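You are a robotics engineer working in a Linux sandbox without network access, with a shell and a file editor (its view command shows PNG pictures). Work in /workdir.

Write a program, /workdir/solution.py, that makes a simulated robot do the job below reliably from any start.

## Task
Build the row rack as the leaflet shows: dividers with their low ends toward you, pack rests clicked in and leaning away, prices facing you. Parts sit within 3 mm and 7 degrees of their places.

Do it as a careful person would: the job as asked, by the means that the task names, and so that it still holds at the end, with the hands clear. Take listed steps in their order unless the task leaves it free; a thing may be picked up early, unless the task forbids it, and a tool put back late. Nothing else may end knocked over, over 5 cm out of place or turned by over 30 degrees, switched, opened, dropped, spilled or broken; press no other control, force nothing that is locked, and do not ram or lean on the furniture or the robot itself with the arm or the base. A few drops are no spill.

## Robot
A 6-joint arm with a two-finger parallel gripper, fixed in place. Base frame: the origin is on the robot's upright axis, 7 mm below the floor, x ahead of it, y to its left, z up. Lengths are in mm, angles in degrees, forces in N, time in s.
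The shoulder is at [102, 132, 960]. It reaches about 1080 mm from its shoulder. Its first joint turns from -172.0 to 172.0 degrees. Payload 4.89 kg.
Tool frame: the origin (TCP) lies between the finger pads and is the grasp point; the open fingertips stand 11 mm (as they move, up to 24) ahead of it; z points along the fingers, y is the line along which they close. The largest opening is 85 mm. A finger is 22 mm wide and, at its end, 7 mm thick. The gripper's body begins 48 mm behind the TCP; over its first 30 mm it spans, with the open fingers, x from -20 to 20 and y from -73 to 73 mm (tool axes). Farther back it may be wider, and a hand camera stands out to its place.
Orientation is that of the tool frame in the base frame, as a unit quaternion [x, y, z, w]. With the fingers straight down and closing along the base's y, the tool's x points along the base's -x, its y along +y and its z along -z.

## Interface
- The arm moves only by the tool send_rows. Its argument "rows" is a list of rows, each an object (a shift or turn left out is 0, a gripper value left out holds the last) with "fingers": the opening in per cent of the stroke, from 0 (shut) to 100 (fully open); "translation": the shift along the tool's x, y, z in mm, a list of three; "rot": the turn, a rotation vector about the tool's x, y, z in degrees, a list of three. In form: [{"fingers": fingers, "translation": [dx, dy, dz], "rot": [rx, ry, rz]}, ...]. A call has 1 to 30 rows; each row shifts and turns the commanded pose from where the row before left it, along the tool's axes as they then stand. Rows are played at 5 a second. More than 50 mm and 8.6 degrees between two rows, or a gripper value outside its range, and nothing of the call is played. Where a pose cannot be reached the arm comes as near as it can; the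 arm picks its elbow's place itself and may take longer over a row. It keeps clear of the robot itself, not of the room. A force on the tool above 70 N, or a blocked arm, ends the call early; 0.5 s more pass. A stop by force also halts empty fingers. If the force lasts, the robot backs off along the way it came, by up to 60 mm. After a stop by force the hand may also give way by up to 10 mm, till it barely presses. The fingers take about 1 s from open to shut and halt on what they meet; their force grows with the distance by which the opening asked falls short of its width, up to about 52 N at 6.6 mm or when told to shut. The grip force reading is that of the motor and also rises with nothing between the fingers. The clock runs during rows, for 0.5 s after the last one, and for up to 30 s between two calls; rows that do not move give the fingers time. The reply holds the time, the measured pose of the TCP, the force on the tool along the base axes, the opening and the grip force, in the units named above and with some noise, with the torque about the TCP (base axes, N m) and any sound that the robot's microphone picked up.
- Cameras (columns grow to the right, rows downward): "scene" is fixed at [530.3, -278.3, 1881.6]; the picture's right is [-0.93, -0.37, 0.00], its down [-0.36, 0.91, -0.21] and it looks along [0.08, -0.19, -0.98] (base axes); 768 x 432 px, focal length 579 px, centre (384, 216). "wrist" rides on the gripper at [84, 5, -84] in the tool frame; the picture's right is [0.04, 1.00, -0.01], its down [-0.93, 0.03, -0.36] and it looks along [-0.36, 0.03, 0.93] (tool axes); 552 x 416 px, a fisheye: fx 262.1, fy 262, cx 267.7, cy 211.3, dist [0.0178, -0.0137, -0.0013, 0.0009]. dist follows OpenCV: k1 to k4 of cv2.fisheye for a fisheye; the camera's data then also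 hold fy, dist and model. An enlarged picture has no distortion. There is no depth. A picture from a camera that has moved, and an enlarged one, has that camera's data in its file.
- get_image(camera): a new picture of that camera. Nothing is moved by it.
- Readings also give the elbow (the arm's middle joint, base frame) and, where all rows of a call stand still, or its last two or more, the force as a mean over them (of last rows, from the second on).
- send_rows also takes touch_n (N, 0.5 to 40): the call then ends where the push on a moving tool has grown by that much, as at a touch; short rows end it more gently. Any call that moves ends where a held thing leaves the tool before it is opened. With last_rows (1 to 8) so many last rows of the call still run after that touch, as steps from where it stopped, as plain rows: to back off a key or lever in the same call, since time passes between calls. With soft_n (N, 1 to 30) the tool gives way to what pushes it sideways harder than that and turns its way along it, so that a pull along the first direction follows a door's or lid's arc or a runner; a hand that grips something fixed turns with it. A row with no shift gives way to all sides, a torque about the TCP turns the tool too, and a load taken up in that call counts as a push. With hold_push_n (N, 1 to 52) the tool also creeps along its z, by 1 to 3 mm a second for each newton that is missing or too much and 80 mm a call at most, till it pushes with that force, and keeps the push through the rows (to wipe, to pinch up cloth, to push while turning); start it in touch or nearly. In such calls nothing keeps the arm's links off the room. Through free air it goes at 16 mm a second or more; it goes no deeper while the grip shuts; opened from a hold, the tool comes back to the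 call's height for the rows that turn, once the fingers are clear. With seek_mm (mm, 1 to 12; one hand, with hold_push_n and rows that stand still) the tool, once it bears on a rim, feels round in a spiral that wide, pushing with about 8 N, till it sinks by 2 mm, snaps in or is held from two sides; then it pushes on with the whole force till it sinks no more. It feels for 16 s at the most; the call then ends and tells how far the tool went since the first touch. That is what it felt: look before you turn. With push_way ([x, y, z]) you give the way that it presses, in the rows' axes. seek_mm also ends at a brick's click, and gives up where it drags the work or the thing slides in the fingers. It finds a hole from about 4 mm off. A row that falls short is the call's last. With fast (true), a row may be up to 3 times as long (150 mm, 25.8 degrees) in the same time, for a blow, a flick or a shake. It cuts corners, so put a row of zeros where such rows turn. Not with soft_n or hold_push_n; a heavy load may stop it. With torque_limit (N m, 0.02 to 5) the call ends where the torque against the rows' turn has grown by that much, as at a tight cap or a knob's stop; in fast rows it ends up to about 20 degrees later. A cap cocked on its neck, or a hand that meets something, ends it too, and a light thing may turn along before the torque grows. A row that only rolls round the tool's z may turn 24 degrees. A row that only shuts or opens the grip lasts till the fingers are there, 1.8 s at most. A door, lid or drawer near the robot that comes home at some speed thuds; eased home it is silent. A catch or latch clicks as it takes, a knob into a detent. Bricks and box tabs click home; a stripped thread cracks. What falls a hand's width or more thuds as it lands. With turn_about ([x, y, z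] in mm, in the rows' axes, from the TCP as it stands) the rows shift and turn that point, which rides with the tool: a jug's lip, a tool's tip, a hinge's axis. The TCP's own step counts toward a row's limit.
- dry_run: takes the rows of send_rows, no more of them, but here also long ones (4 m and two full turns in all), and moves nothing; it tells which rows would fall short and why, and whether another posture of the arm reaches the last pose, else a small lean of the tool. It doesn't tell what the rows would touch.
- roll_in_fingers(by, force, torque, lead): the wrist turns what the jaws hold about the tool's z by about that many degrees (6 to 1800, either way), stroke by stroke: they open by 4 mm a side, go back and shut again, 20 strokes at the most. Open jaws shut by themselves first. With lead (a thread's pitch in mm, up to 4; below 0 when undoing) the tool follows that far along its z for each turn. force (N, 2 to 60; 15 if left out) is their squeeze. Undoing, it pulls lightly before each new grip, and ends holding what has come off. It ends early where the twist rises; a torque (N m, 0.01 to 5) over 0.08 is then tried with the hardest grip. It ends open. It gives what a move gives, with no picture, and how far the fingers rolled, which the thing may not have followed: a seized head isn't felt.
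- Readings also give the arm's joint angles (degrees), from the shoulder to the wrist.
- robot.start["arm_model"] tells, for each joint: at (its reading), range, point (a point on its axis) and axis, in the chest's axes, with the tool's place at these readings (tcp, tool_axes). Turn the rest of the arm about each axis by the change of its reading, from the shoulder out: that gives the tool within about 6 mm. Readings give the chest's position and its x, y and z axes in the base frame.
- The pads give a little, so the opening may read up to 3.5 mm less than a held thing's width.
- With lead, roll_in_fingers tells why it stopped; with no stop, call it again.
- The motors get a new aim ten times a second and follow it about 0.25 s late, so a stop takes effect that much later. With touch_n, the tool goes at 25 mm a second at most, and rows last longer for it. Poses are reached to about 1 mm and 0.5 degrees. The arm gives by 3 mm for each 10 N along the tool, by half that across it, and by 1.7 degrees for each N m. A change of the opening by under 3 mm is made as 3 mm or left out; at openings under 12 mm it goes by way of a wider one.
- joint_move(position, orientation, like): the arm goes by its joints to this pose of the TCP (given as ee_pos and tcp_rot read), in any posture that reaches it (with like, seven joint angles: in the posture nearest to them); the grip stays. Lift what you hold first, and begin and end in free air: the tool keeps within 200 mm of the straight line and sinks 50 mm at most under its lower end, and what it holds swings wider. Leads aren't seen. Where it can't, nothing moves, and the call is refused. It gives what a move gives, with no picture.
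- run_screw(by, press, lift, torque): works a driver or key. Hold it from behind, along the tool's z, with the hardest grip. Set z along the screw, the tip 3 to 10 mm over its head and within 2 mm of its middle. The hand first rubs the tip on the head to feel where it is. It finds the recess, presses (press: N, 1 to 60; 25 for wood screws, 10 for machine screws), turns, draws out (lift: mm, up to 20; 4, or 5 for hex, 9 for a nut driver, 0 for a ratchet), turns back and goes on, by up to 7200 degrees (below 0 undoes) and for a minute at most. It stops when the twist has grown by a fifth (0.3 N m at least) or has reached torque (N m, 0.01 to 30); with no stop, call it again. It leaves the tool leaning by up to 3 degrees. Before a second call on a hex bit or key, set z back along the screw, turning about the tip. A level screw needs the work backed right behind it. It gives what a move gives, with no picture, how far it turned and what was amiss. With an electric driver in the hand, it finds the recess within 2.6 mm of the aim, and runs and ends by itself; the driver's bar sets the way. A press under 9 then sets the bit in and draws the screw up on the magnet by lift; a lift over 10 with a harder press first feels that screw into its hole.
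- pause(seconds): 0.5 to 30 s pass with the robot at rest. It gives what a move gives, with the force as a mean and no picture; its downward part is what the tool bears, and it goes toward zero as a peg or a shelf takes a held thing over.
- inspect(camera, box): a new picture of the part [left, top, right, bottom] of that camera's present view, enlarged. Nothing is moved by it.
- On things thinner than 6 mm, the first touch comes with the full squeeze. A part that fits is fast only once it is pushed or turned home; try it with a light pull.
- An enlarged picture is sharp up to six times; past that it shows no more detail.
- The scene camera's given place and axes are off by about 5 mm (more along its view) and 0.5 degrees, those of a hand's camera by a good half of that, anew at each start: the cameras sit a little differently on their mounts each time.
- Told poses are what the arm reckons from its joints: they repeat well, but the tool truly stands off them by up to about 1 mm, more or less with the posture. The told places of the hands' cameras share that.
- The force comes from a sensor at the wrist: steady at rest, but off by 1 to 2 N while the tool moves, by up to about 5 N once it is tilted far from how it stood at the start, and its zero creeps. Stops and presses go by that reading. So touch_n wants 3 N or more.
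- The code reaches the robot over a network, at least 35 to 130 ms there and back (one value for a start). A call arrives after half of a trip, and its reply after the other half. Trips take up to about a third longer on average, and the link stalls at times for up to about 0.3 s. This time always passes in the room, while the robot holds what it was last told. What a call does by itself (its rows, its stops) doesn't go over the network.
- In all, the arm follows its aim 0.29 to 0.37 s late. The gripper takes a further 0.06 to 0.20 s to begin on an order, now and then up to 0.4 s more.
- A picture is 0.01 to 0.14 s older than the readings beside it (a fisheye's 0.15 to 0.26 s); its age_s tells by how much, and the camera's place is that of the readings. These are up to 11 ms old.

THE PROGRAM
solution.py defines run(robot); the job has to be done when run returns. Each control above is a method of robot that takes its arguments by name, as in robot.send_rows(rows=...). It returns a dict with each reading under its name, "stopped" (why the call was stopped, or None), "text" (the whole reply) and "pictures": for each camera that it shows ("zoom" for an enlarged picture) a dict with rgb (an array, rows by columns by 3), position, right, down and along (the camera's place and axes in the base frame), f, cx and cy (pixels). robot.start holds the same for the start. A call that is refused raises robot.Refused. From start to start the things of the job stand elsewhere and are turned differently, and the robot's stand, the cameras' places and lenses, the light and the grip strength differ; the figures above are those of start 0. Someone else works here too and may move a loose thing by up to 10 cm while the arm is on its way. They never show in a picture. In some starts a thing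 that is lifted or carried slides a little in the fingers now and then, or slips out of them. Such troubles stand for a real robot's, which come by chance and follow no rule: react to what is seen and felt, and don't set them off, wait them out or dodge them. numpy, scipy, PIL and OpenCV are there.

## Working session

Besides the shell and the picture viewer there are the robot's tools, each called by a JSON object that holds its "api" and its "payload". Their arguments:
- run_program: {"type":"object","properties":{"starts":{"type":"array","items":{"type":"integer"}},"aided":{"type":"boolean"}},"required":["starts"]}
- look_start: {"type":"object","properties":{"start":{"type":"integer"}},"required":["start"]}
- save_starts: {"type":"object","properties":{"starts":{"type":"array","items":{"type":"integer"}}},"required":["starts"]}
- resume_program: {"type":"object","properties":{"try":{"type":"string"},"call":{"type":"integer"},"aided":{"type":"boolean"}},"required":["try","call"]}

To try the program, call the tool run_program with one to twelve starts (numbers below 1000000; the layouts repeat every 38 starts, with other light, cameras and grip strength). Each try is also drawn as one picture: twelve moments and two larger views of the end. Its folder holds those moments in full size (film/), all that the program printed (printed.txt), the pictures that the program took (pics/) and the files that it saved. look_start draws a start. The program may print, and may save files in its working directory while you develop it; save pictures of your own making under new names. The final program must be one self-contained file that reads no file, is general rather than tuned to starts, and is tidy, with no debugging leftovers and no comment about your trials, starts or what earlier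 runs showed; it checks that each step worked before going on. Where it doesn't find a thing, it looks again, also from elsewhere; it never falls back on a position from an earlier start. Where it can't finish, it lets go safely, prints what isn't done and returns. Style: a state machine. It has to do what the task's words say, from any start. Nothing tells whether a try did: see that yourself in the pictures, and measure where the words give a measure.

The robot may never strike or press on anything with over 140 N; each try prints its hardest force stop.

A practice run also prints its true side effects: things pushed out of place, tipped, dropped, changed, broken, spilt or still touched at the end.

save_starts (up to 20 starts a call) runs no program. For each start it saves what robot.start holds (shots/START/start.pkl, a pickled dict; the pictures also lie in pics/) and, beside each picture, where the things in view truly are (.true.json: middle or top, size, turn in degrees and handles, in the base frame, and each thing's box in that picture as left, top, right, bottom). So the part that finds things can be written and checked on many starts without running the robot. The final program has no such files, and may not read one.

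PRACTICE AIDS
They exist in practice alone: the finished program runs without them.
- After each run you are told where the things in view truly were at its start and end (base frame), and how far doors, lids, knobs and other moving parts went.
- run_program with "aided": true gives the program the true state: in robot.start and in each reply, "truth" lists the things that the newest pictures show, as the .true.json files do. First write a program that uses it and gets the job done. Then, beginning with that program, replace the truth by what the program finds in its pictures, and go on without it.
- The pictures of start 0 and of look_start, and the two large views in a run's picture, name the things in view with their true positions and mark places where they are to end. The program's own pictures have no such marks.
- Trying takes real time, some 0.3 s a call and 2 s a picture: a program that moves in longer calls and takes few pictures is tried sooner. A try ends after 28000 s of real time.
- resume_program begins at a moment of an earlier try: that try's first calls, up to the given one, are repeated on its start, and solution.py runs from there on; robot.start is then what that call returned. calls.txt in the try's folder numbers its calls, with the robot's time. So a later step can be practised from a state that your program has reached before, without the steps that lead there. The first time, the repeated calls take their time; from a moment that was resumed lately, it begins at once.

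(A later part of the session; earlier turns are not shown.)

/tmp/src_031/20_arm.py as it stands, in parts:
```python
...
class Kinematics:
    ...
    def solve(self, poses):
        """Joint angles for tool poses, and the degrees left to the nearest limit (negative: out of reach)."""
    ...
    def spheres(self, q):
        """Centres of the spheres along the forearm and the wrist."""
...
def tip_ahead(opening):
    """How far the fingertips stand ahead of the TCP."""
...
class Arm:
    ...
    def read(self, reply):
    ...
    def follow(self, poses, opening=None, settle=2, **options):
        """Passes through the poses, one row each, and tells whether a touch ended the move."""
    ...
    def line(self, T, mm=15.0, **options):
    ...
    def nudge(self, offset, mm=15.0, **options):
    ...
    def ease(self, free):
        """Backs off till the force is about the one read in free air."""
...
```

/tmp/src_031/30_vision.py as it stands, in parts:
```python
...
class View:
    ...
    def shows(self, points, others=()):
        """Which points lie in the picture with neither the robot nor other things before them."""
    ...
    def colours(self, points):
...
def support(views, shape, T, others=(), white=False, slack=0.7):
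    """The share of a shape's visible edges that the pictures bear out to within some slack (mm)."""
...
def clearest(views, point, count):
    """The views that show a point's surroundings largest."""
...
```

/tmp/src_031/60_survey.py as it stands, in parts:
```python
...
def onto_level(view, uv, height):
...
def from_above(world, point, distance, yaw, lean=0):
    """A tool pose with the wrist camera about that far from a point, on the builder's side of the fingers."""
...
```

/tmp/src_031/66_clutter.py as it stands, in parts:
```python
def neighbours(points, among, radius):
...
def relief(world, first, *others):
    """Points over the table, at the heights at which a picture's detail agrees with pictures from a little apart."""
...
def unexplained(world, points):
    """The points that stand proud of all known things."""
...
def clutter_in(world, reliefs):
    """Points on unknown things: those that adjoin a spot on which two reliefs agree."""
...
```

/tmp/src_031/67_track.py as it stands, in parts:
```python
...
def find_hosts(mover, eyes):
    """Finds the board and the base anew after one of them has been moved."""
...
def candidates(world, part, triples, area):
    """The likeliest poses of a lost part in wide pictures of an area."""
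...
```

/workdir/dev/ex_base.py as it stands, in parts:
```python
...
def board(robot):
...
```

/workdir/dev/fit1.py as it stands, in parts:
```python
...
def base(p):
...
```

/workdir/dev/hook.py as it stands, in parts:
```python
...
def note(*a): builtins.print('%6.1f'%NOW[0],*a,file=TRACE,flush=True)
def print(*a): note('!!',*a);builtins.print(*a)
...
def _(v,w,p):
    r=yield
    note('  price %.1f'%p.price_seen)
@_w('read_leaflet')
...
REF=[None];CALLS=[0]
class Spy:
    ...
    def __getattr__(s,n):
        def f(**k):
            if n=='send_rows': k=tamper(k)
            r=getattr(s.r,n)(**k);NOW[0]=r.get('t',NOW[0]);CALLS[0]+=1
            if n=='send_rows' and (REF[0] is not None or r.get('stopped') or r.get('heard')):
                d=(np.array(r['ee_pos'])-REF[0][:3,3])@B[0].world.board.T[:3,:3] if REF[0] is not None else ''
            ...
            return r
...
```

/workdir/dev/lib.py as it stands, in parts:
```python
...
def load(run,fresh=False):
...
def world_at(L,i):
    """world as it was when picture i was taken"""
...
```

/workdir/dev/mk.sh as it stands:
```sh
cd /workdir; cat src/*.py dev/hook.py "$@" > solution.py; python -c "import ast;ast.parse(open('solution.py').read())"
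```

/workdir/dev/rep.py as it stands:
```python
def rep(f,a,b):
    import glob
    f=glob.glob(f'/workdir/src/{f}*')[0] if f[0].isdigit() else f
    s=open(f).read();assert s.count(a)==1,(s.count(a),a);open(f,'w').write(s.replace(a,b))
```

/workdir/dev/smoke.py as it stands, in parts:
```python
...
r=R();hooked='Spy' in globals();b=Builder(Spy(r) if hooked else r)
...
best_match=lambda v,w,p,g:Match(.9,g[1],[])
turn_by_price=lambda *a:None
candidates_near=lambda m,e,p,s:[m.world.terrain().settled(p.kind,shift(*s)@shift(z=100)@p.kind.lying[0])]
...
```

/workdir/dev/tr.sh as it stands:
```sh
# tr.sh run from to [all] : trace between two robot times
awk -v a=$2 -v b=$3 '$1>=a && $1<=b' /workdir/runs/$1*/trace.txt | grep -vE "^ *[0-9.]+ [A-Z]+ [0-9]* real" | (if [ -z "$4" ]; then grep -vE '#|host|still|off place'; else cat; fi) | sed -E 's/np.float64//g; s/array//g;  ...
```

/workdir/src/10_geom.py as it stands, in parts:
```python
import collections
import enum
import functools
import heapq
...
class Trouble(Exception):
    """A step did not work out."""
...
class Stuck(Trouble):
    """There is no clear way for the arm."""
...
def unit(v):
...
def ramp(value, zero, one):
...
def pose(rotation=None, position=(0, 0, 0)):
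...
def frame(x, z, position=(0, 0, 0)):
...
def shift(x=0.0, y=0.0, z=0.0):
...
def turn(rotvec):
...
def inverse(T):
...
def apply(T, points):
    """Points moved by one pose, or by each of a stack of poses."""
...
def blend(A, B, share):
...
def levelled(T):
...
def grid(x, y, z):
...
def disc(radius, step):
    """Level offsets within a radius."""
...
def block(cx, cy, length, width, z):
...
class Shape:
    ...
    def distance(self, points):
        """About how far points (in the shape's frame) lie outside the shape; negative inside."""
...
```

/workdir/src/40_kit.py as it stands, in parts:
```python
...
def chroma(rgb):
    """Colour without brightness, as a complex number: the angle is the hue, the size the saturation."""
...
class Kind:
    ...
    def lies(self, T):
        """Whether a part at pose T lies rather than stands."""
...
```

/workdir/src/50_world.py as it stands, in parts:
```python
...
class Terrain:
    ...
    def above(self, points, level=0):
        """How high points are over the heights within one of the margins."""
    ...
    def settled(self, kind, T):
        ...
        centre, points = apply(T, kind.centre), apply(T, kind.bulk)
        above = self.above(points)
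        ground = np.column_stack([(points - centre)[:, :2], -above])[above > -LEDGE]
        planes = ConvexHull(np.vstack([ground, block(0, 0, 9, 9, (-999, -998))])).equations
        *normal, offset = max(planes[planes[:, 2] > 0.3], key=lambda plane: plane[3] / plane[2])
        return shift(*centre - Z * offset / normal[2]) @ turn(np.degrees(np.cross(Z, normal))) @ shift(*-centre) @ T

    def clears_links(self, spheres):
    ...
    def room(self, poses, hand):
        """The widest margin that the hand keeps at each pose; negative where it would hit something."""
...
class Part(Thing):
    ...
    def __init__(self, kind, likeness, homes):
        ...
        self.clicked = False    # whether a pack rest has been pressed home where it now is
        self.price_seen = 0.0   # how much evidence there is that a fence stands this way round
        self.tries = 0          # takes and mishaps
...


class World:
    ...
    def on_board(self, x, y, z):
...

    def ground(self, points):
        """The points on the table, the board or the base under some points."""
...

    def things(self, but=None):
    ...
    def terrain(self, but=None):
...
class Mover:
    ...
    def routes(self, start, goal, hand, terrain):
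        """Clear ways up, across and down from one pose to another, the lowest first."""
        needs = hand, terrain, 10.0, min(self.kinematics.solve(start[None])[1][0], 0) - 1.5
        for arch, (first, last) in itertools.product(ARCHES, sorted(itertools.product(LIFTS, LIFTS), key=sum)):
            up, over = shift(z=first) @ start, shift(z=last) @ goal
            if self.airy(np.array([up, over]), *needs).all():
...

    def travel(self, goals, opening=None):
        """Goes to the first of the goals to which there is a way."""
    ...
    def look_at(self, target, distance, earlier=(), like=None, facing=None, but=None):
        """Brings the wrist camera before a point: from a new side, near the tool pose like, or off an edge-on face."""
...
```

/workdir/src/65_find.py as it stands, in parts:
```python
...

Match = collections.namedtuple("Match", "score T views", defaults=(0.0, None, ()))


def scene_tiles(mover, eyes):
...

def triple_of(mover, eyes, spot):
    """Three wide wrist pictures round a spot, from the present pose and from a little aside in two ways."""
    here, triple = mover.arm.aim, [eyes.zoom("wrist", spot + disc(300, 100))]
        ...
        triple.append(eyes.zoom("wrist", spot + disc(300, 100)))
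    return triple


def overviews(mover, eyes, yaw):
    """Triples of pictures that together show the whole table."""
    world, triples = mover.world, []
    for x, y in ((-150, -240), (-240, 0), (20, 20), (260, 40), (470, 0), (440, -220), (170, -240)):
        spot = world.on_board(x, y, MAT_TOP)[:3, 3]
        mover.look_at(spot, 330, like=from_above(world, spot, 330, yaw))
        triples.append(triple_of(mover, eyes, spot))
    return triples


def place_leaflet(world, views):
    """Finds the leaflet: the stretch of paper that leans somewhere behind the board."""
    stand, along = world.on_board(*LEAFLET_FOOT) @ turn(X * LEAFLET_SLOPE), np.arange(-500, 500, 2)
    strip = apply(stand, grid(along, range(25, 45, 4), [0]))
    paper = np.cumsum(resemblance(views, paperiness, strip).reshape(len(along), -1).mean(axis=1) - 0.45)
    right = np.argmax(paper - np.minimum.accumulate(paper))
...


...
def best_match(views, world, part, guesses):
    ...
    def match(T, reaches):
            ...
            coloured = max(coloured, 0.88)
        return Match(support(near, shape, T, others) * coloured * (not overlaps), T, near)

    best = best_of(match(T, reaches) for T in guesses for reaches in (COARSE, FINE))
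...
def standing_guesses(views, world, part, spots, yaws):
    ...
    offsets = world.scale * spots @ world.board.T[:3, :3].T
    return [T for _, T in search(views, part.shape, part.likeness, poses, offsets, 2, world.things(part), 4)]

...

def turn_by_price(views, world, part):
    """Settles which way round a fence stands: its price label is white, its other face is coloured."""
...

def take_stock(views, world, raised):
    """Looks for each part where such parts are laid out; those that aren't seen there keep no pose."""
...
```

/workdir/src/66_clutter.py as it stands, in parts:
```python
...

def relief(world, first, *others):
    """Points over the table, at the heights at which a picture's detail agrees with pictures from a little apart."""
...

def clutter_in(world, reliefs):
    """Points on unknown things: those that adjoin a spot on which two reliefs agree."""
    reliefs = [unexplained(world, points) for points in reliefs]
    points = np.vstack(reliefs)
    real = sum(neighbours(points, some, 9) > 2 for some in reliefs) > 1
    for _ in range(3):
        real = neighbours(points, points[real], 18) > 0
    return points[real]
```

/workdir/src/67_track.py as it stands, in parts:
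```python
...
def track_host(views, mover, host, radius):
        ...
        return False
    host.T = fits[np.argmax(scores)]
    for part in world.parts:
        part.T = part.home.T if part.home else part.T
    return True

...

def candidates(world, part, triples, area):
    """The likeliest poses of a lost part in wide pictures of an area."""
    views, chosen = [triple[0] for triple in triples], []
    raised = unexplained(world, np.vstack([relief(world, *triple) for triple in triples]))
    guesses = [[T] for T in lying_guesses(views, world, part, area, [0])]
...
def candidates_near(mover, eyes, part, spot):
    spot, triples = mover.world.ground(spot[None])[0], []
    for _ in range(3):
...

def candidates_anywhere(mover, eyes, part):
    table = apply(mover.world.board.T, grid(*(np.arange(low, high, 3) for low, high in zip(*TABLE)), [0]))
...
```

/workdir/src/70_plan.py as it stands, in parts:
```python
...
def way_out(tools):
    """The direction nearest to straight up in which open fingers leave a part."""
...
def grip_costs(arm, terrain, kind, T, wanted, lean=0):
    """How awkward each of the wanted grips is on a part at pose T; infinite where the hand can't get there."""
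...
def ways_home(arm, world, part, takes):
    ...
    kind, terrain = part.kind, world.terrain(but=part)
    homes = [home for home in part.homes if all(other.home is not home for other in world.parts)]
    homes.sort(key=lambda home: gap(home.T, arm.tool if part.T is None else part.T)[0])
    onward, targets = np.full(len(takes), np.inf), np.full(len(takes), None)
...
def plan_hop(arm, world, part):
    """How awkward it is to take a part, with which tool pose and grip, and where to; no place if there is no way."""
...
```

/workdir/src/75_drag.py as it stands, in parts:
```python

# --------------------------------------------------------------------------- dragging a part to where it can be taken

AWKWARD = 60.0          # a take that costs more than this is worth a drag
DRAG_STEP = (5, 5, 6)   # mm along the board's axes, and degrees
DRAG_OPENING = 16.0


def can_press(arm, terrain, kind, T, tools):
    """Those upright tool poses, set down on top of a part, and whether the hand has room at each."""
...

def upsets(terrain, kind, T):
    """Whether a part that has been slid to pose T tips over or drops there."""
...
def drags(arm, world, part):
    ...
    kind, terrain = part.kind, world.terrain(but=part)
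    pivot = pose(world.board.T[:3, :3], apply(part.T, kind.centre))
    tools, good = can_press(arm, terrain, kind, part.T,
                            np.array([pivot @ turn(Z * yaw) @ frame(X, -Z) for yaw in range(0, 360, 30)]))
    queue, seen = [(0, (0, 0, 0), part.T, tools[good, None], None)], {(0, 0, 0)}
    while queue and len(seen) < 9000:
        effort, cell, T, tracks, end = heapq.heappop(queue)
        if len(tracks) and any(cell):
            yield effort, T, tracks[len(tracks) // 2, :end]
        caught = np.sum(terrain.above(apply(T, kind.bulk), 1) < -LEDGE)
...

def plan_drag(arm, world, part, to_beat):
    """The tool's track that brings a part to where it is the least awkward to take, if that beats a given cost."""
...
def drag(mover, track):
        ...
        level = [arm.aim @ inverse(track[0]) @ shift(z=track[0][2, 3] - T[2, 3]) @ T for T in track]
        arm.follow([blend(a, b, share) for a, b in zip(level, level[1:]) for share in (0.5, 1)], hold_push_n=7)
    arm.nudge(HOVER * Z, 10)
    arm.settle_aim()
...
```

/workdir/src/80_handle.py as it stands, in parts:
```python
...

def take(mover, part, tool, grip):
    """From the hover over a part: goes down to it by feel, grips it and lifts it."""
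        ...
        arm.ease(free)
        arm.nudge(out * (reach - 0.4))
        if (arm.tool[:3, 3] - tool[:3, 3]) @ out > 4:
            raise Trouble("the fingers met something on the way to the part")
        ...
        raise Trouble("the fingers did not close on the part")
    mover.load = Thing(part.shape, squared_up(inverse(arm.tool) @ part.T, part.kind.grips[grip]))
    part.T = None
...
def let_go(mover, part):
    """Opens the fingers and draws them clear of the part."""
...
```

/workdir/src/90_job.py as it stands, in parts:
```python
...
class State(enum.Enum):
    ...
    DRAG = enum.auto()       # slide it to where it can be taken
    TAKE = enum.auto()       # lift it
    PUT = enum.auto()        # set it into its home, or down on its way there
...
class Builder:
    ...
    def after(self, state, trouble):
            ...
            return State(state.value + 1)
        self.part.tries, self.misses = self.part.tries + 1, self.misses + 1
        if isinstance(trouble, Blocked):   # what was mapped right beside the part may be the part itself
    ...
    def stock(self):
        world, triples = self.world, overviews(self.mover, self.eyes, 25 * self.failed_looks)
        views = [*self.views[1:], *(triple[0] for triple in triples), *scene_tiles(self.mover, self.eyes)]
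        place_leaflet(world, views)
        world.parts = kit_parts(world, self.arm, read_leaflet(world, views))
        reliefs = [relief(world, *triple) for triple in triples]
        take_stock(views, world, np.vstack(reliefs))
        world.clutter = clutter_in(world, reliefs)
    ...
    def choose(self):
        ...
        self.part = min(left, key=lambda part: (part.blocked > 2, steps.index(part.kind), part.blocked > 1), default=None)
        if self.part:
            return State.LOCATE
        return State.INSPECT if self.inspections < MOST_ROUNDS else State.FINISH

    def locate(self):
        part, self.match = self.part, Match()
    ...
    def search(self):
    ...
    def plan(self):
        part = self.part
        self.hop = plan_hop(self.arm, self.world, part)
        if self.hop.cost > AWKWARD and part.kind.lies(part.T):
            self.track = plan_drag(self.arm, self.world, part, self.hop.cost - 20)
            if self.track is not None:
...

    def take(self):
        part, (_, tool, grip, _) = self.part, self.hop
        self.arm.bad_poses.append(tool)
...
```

```bash
cd /workdir && cat > /tmp/e.py <<'EOF'
exec(open('/workdir/dev/rep.py').read())
def cut(f,a,b,new):
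    import glob
    f=glob.glob(f'/workdir/src/{f}*')[0];s=open(f).read();i=s.index(a);j=s.index(b,i) if b else len(s);open(f,'w').write(s[:i]+new+s[j:])
rep('10','import collections\n','import collections\nimport contextlib\n')
# reliefs and clutter
rep('65','''defaults=(0.0, None, ()))
''','''defaults=(0.0, None, ()))
Relief = collections.namedtuple("Relief", "view points")
''')
rep('65','''def triple_of(mover, eyes, spot):
    """Three wide wrist pictures round a spot, from the present pose and from a little aside in two ways."""''','''def relief_round(mover, eyes, spot):
    """A wide wrist picture round a spot, with the points in space that two more from a little aside bring out."""''')
rep('65','''    return triple

''','''    return Relief(triple[0], triangulate(mover.world, *triple))

''')
rep('66','def relief(world','def triangulate(world')
cut('65','def overviews','def place_leaflet','''def overviews(mover, eyes, yaw):
    """Reliefs that together show all of the table more than once."""
    world, reliefs = mover.world, []
    for row, y in enumerate((-300, -130, 40)):
        for x in range(-300, 501, 200)[::(-1) ** row]:
            spot = world.on_board(x, y, MAT_TOP)[:3, 3]
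            with contextlib.suppress(Stuck):
                mover.look_at(spot, 330, like=from_above(world, spot, 330, yaw))
                reliefs.append(relief_round(mover, eyes, spot))
    if len(reliefs) < 9:
        raise Stuck("too little of the table can be looked at")
    return reliefs


''')
rep('65','''    return [T for _, T in search(views, part.shape, part.likeness, poses, offsets, 2, world.things(part), 4)]''','''    views = clearest(views, poses[0][:3, 3] + offsets.mean(axis=0), 10)
    return [T for _, T in search(views, part.shape, part.likeness, poses, offsets, 2, world.things(part), 4)]''')
cut('66','def clutter_in',None,'''def clutter_in(world, reliefs):
    """Points on unknown things: those that reliefs agree on, or that only few show against the bare table, or near by."""
    reliefs = [Relief(view, unexplained(world, points)) for view, points in reliefs]
    points = np.vstack([some for _, some in reliefs])
    agreeing = sum(neighbours(points, some, 9) > 2 for _, some in reliefs)
    showing = sum(view.shows(points) for view, _ in reliefs)
    bare = np.concatenate([view.shows(5 * some - 4 * view.eye, world.things()) for view, some in reliefs])
    real = (agreeing > 1 + (showing > 6)) | (bare & (showing < 3))
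    for _ in range(3):
        real = neighbours(points, points[real], 18) > 0
    return points[real]
''')
rep('67','def candidates(world, part, triples, area)','def candidates(world, part, reliefs, area)')
rep('67','''[triple[0] for triple in triples], []
    raised = unexplained(world, np.vstack([relief(world, *triple) for triple in triples]))''','''[relief.view for relief in reliefs], []
    raised = unexplained(world, np.vstack([relief.points for relief in reliefs]))''')
cut('67','    spot, triples =','def candidates_anywhere','''    spot, reliefs = mover.world.ground(spot[None])[0], []
    for _ in range(3):
        mover.look_at(spot, 300, [relief.view for relief in reliefs])
        reliefs.append(relief_round(mover, eyes, spot))
    return candidates(mover.world, part, reliefs, spot + disc(170, 3))


''')
rep('90','world, triples = self.world','world, reliefs = self.world')
rep('90','*(triple[0] for triple in triples)','*(relief.view for relief in reliefs)')
rep('90','''        reliefs = [relief(world, *triple) for triple in triples]
        take_stock(views, world, np.vstack(reliefs))''','''        take_stock(views, world, np.vstack([relief.points for relief in reliefs]))''')
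# a part can't be inside or behind other things
rep('65','''        return Match(support(near, shape, T, others) * coloured * (not overlaps), T, near)
''','''        in_sight = ramp(max(view.shows(apply(T, inner) + Z, others).mean() for view in near), 0.25, 0.55)
        return Match(support(near, shape, T, others) * coloured * in_sight * (not overlaps), T, near)
''')
# which way up a fence is
cut('65','def turn_by_price','def take_stock','''def whiteness(views, world, part, heights):
    """How much whiter than coloured a band across a fence shows on its front and on its back, over all pictures."""
    sums = np.zeros(2)
    for view in views:
        facing = unit(part.middle - view.eye) @ part.T[:3, 1]
        band = apply(part.T, world.scale * grid(range(-30, 31, 4), [-np.sign(facing) * PLATE / 2], heights))
        coloured = ramp(np.abs(chroma(view.colours(band[view.shows(band, world.things(part))]))), 0.17, 0.3)
        sums[int(facing < 0)] += ramp(abs(facing), 0.15, 0.35) * np.sum(1 - 2 * coloured) / len(band)
    return sums


def turn_by_price(views, world, part):
    """Settles which way round and up a fence is: its white label sits high on its front, its top corners are round."""
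    flips = [shift(*part.shape.middle) @ turn(axis * 180) @ shift(*-part.shape.middle) for axis in (Z, Y)]
    low, middle, high = (whiteness(views, world, part, range(*band)) for band in ((8, 12), (18, 27, 2), (33, 37)))
    upright, upended = (support(views, part.shape, T, world.things(part), slack=0.4) for T in (part.T, part.T @ flips[1]))
    evidence = part.price_seen + np.array([middle[0] - middle[1], np.sum(high - low) + 15 * (upright - upended)])
    for flip in itertools.compress(flips, evidence < 0):
        part.T = part.T @ flip
    part.price_seen = np.abs(evidence)
    if part.price_seen.min() < 0.7 and not part.kind.lies(part.T):
        raise Trouble("it can't be seen where the fence has its price")


''')
rep('50','that a fence stands this way round','that a fence is this way round and this way up')
rep('50','''        ground = np.column_stack([(points - centre)[:, :2], -above])[above > -LEDGE]
        planes = ConvexHull(np.vstack([ground, block(0, 0, 9, 9, (-999, -998))])).equations
        *normal, offset = max(planes[planes[:, 2] > 0.3]''','''        ground = np.column_stack([(points - centre)[:, :2], -above])[above > -LEDGE]
        planes = ConvexHull(np.vstack([ground, block(0, 0, 9, 9, (-999, -998))])).equations
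        *normal, offset = max(planes[planes[:, 2] > 1e-6]''')
cut('50','        needs = hand, terrain, 10.0','            up, over =','''        spare = min(self.kinematics.solve(start[None])[1][0], 0) - 1.5
        lifts = sorted(itertools.product(LIFTS, LIFTS), key=sum)
        for height, arch, (first, last) in itertools.product((20 if self.load else 45, 10), ARCHES, lifts):
            needs = hand, terrain, height, spare
''')
rep('50','to another, the lowest first.','to another: those with ample room first, and of them the lowest.')
rep('70','''    homes = [home for home in part.homes if all(other.home is not home for other in world.parts)]
''','''    others = [apply(other.T, other.kind.bulk) for other in world.things(part) if other in world.parts]
    homes = [home for home in part.homes
             if all(kind.shape.distance(apply(inverse(home.T), points)).min() > 1 for points in others)]
''')
rep('80','''        arm.nudge(out * (reach - 0.4))
''','''        arm.nudge(out * (reach - (2 if part.kind.by_edges[grip] else 0.4)))
''')
# drags with a tilted tool; sliding the base
cut('75','def can_press','def upsets','''def top_of(kind, T):
    """Where fingertips that come down over a part's centre meet it."""
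    points, centre = apply(T, kind.bulk), apply(T, kind.centre)
    return np.array([*centre[:2], points[np.hypot(*(points - centre)[:, :2].T) < 18, 2].max()])


def can_press(arm, terrain, tools):
    """At which tool poses the arm and the nearly shut hand have room."""
    q, spare = arm.kinematics.solve(tools)
    good, hand = (spare > 1) & terrain.clears_links(arm.kinematics.spheres(q)), arm.hand(DRAG_OPENING)
    for points, level in ((hand.finger_points, 1), (hand.body_points, BODY_LEVEL)):
        good[good] = terrain.above(apply(tools[good], points), level).min(axis=1) > 1
    return good


''')
cut('75','    pivot = pose(','    while queue','''    pivot = pose(world.board.T[:3, :3], top_of(kind, part.T))
    tools = np.array([pivot @ turn(Z * yaw) @ frame(X, -Z) @ turn(Y * tilt)
                      @ shift(np.sign(tilt) * PAD / 2, 0, -tip_ahead(DRAG_OPENING))
                      for tilt in (0, -30, 30, -55, 55) for yaw in range(0, 360, 30)])
    tools = tools[can_press(arm, terrain, tools) & can_press(arm, terrain, shift(z=HOVER + 20) @ tools)]
    queue, seen = [(0, (0, 0, 0), part.T, tools[:10, None], None)], {(0, 0, 0)}
''')
rep('75','tracks[len(tracks) // 2, :end]','tracks[0, :end]')
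rep('75','if len(tracks) and any(cell)','if any(cell)')
cut('75','            tools, good = can_press','def plan_drag','''            rise = top_of(kind, lying)[2] - top_of(kind, T)[2]
            tools = shift(z=rise) @ motion @ tracks[:, -1]
            longer = np.concatenate([tracks, tools[:, None]], axis=1)[can_press(arm, terrain, tools)]
            if len(longer) and kind.lies(lying):
                more = (2 if axis == 2 else 1) + 8 * upset + 3 * max(rise, 0)
                heapq.heappush(queue, (effort + more, after, lying, longer, end or (len(longer[0]) + 1 if upset else None)))


''')
rep('75','''        arm.follow([blend(a, b, share) for a, b in zip(level, level[1:]) for share in (0.5, 1)], hold_push_n=7)
''','''        poses = [level[0]] * 4 + [blend(a, b, share) for a, b in zip(level, level[1:]) for share in (0.5, 1)]
        arm.follow(poses, hold_push_n=7, push_way=(-Z @ arm.aim[:3, :3]).tolist())
''')
rep('75','dragging a part to where it can be taken','making room to take a part')
rep('75','DRAG_OPENING = 16.0\n','DRAG_OPENING = 16.0\nSLIDE_BACK = 40.0       # how far the base makes way for a part that has fallen in front of it\n')
rep('75','AWKWARD = 60.0 ','AWKWARD = 42.0 ')
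open('/workdir/src/75_drag.py','a').write('''

def hemmed_in(world, part):
    """Whether a part lies between the base and the fences' holder, with room behind the base to slide it back."""
    x, y, _ = apply(inverse(world.base.T), part.middle) / world.scale
    behind = apply(world.base.T, world.scale * grid(range(-162, 163, 3), range(72, 64 + int(SLIDE_BACK), 3), [-12]))
    return abs(x) < 190 and -140 < y < -50 and world.terrain().above(behind, 2).min() > 0


def slide_base(mover, handle, goal):
    """Slides the base to a pose by one of its pack rests."""
    arm, world, kind = mover.arm, mover.world, handle.kind
    motion, tools = goal @ inverse(world.base.T), handle.T @ kind.grips
    in_reach = arm.kinematics.solve(shift(z=HOVER) @ motion @ tools)[1] > 1
    costs = grip_costs(arm, world.terrain(but=handle), kind, handle.T, in_reach) + kind.costs
    if np.isinf(costs).all():
        raise Trouble("there is no way to take hold of the base")
    grip = np.argmin(costs)
    mover.travel([shift(*HOVER * way_out(tools[grip])) @ tools[grip]], kind.widths[grip] + CLEARANCE)
    try:
        close_on(arm, kind, tools[grip], grip)
        before, arm.heard = arm.tool, ""
        arm.line(motion @ arm.aim, 3, touch_n=20)
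        world.base.T = levelled(arm.tool @ inverse(before)) @ world.base.T
    finally:
        let_go(mover, handle)
    if "pop" in arm.heard:
        handle.home, handle.clicked = None, False
''')
cut('80','def take(','    mover.load = Thing','''def close_on(arm, kind, tool, grip):
    """From the hover over a part: goes down to it by feel and grips it."""
    out, width, flat, free = way_out(tool), kind.widths[grip], kind.by_edges[grip], arm.force
    reach = (tip_ahead(arm.opening) - tip_ahead(width)) * (tool[:3, 2] @ out)   # the tips sink as they close
    if arm.line(shift(*-out * (reach + 3) * flat) @ tool, 4, touch_n=6):
        arm.ease(free)
        arm.nudge(out * (reach - (2 if flat else 0.4)))
        if (arm.tool[:3, 3] - tool[:3, 3]) @ out > (2.5 if flat else 4):
            raise Trouble("the fingers met something on the way to the part")
    arm.grip(max(width - 12, 0))
    if abs(arm.opening - width) > np.clip(0.17 * width, 1.5, 3.5):
        raise Trouble("the fingers did not close on the part")


def take(mover, part, tool, grip):
    """From the hover over a part: grips it and lifts it."""
    arm = mover.arm
    close_on(arm, part.kind, tool, grip)
''')
rep('75','''        before, arm.heard = arm.tool, ""
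        arm.line(motion @ arm.aim, 3, touch_n=20)
        world.base.T = levelled(arm.tool @ inverse(before)) @ world.base.T
''','''        end, free, arm.heard = motion @ arm.aim, arm.force, ""
        if arm.line(end, 3, touch_n=20):
            arm.ease(free)
        world.move(world.base, shift(*(arm.aim - end)[:2, 3]) @ goal)
''')
rep('67','''    host.T = fits[np.argmax(scores)]
    for part in world.parts:
        part.T = part.home.T if part.home else part.T
''','''    world.move(host, fits[np.argmax(scores)])
''')
rep('50','''    def ground(self''','''    def move(self, host, T):
        """Notes a new pose of the board or the base, and of the parts that are fitted."""
        host.T = T
        for part in self.parts:
            part.T = part.home.T if part.home else part.T

    def ground(self''')
rep('90','''    TAKE = enum.auto()  ''','''    SLIDE = enum.auto()      # slide the base out of its way, or back again
    TAKE = enum.auto()  ''')
rep('90','''0, 0, 0
''','''0, 0, 0
        self.slides = []   # the poses that the base is yet to be slid to, the next one last
''')
rep('90','''        if self.part:
            return State.LOCATE
''','''        if self.part:
            return State.LOCATE
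        if self.slides and all(part.home for part in self.world.parts):
            return State.SLIDE
''')
rep('90','''        self.part.tries, self.misses =''','''        if state is State.SLIDE:
            return State.CHOOSE
        self.part.tries, self.misses =''')
rep('90','''        part = self.part
        self.hop = plan_hop(self.arm, self.world, part)
        if self.hop.cost > AWKWARD and part.kind.lies(part.T):
            self.track = plan_drag(self.arm, self.world, part''','''        part, world = self.part, self.world
        self.hop = plan_hop(self.arm, world, part)
        if self.hop.cost > AWKWARD and part.kind.lies(part.T):
            if not self.slides and self.handle() and hemmed_in(world, part):
                self.slides = [world.base.T, world.base.T @ shift(y=SLIDE_BACK)]
                return State.SLIDE
            self.track = plan_drag(self.arm, world, part''')
rep('90','''    def take(self):
''','''    def handle(self):
        """The fitted pack rest that is nearest to the middle of the base."""
        rests = [part for part in self.world.parts if part.home and part.clicked]
        return min(rests, key=lambda part: abs(part.home.local[0, 3]), default=None)

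    def slide(self):
        slide_base(self.mover, self.handle(), self.slides.pop())
        find_hosts(self.mover, self.eyes)
        return State.CHOOSE

    def take(self):
''')
rep('dev/hook.py',"(REF[0] is not None or","(REF[0] is not None or (TAG[0] in('drag','slide') and len(k)>1) or")
rep('dev/hook.py',"note('  price %.1f'%p.price_seen)","note('  price',p.price_seen)")
rep('dev/smoke.py',"turn_by_price=","find_hosts=lambda *a:None\nturn_by_price=")
EOF
python /tmp/e.py; mv src/75_drag.py src/85_room.py; cat > dev/t_search.py <<'EOF'
exec(open('/workdir/dev/lib.py').read())
for a in sys.argv[1:]:
    run,i=a.split(':');i=int(i);L=load(run);w,p=world_at(L,i);p.T=None;t0=time.time()
    rel=[Relief(L['view'](j),triangulate(w,*[L['view'](j+k) for k in range(3)])) for j in (i,i+3,i+6)]
    spot=w.ground(np.mean([onto_level(r.view,r.view.size[None]/2,w.board.T[2,3]) for r in rel],axis=0))[0]
    c=candidates(w,p,rel,spot+disc(170,3));B=inverse(w.board.T)
    print(a,'spot',apply(B,spot).round(),[(apply(B@T,p.shape.middle).round(),round(best_match([r.view for r in rel],w,p,[T]).score,2)) for T in c],'%.0fs'%(time.time()-t0),flush=True)
EOF
for s in 20 23 27 09; do sh dev/tr.sh 033_start760$s 0 9999 | grep -A6 -E 'DROP|slipped' | awk '/DROP|slipped/{d=$0;n=0} /match/{gsub(/[\[\],]/," ");if($5-$4==3&&!n++)print "'$s'",substr(d,1,45),$4}' | head -4; done
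```

```text
20  132.6 DROP at [ 137.2 -118. 71. 67.5 -93. -7 39
20  409.8 !! PUT: the part slipped out of the fi 81
20  765.9 DROP at [-135.1 -25.7 81.9 0.2 -0.2 17 131
20 1610.9 DROP at [ -40.1 -102.9 38.7 0.1 -0.2 - 256
23  325.6 !! PUT: the part slipped out of the fi 71
23  499.1 DROP at [ 177.6 -218.1 79.7 98.3 -56.6 96
23  863.2 DROP at [230.9 -44.6 28.8 0. -0.4 -38. 153
27  133.0 DROP at [ 75.6 -217. 42.8 74.9 94.4 66 39
27  474.2 DROP at [-62.2 -48.5 91.2 115.6 26.7 1 83
27  822.6 DROP at [-103.9 -10.1 90.2 0.4 0.1 142 134
27 1745.4 DROP at [ -5.4 -55.4 48.6 -0.2 -0.1 -7 290
09  475.7 DROP at [-135. -30.9 131. 8.6 0.5 155. 80
09  861.9 DROP at [-92.7 -11.1 62.8 0. 0.1 40.2] 153
09 1835.1 DROP at [32.9 3. 84.5 -0.1 -0. 40. ] 2 300
09 2580.1 DROP at [ -12.2 -133.8 31.4 -0.7 0. -1 425
```

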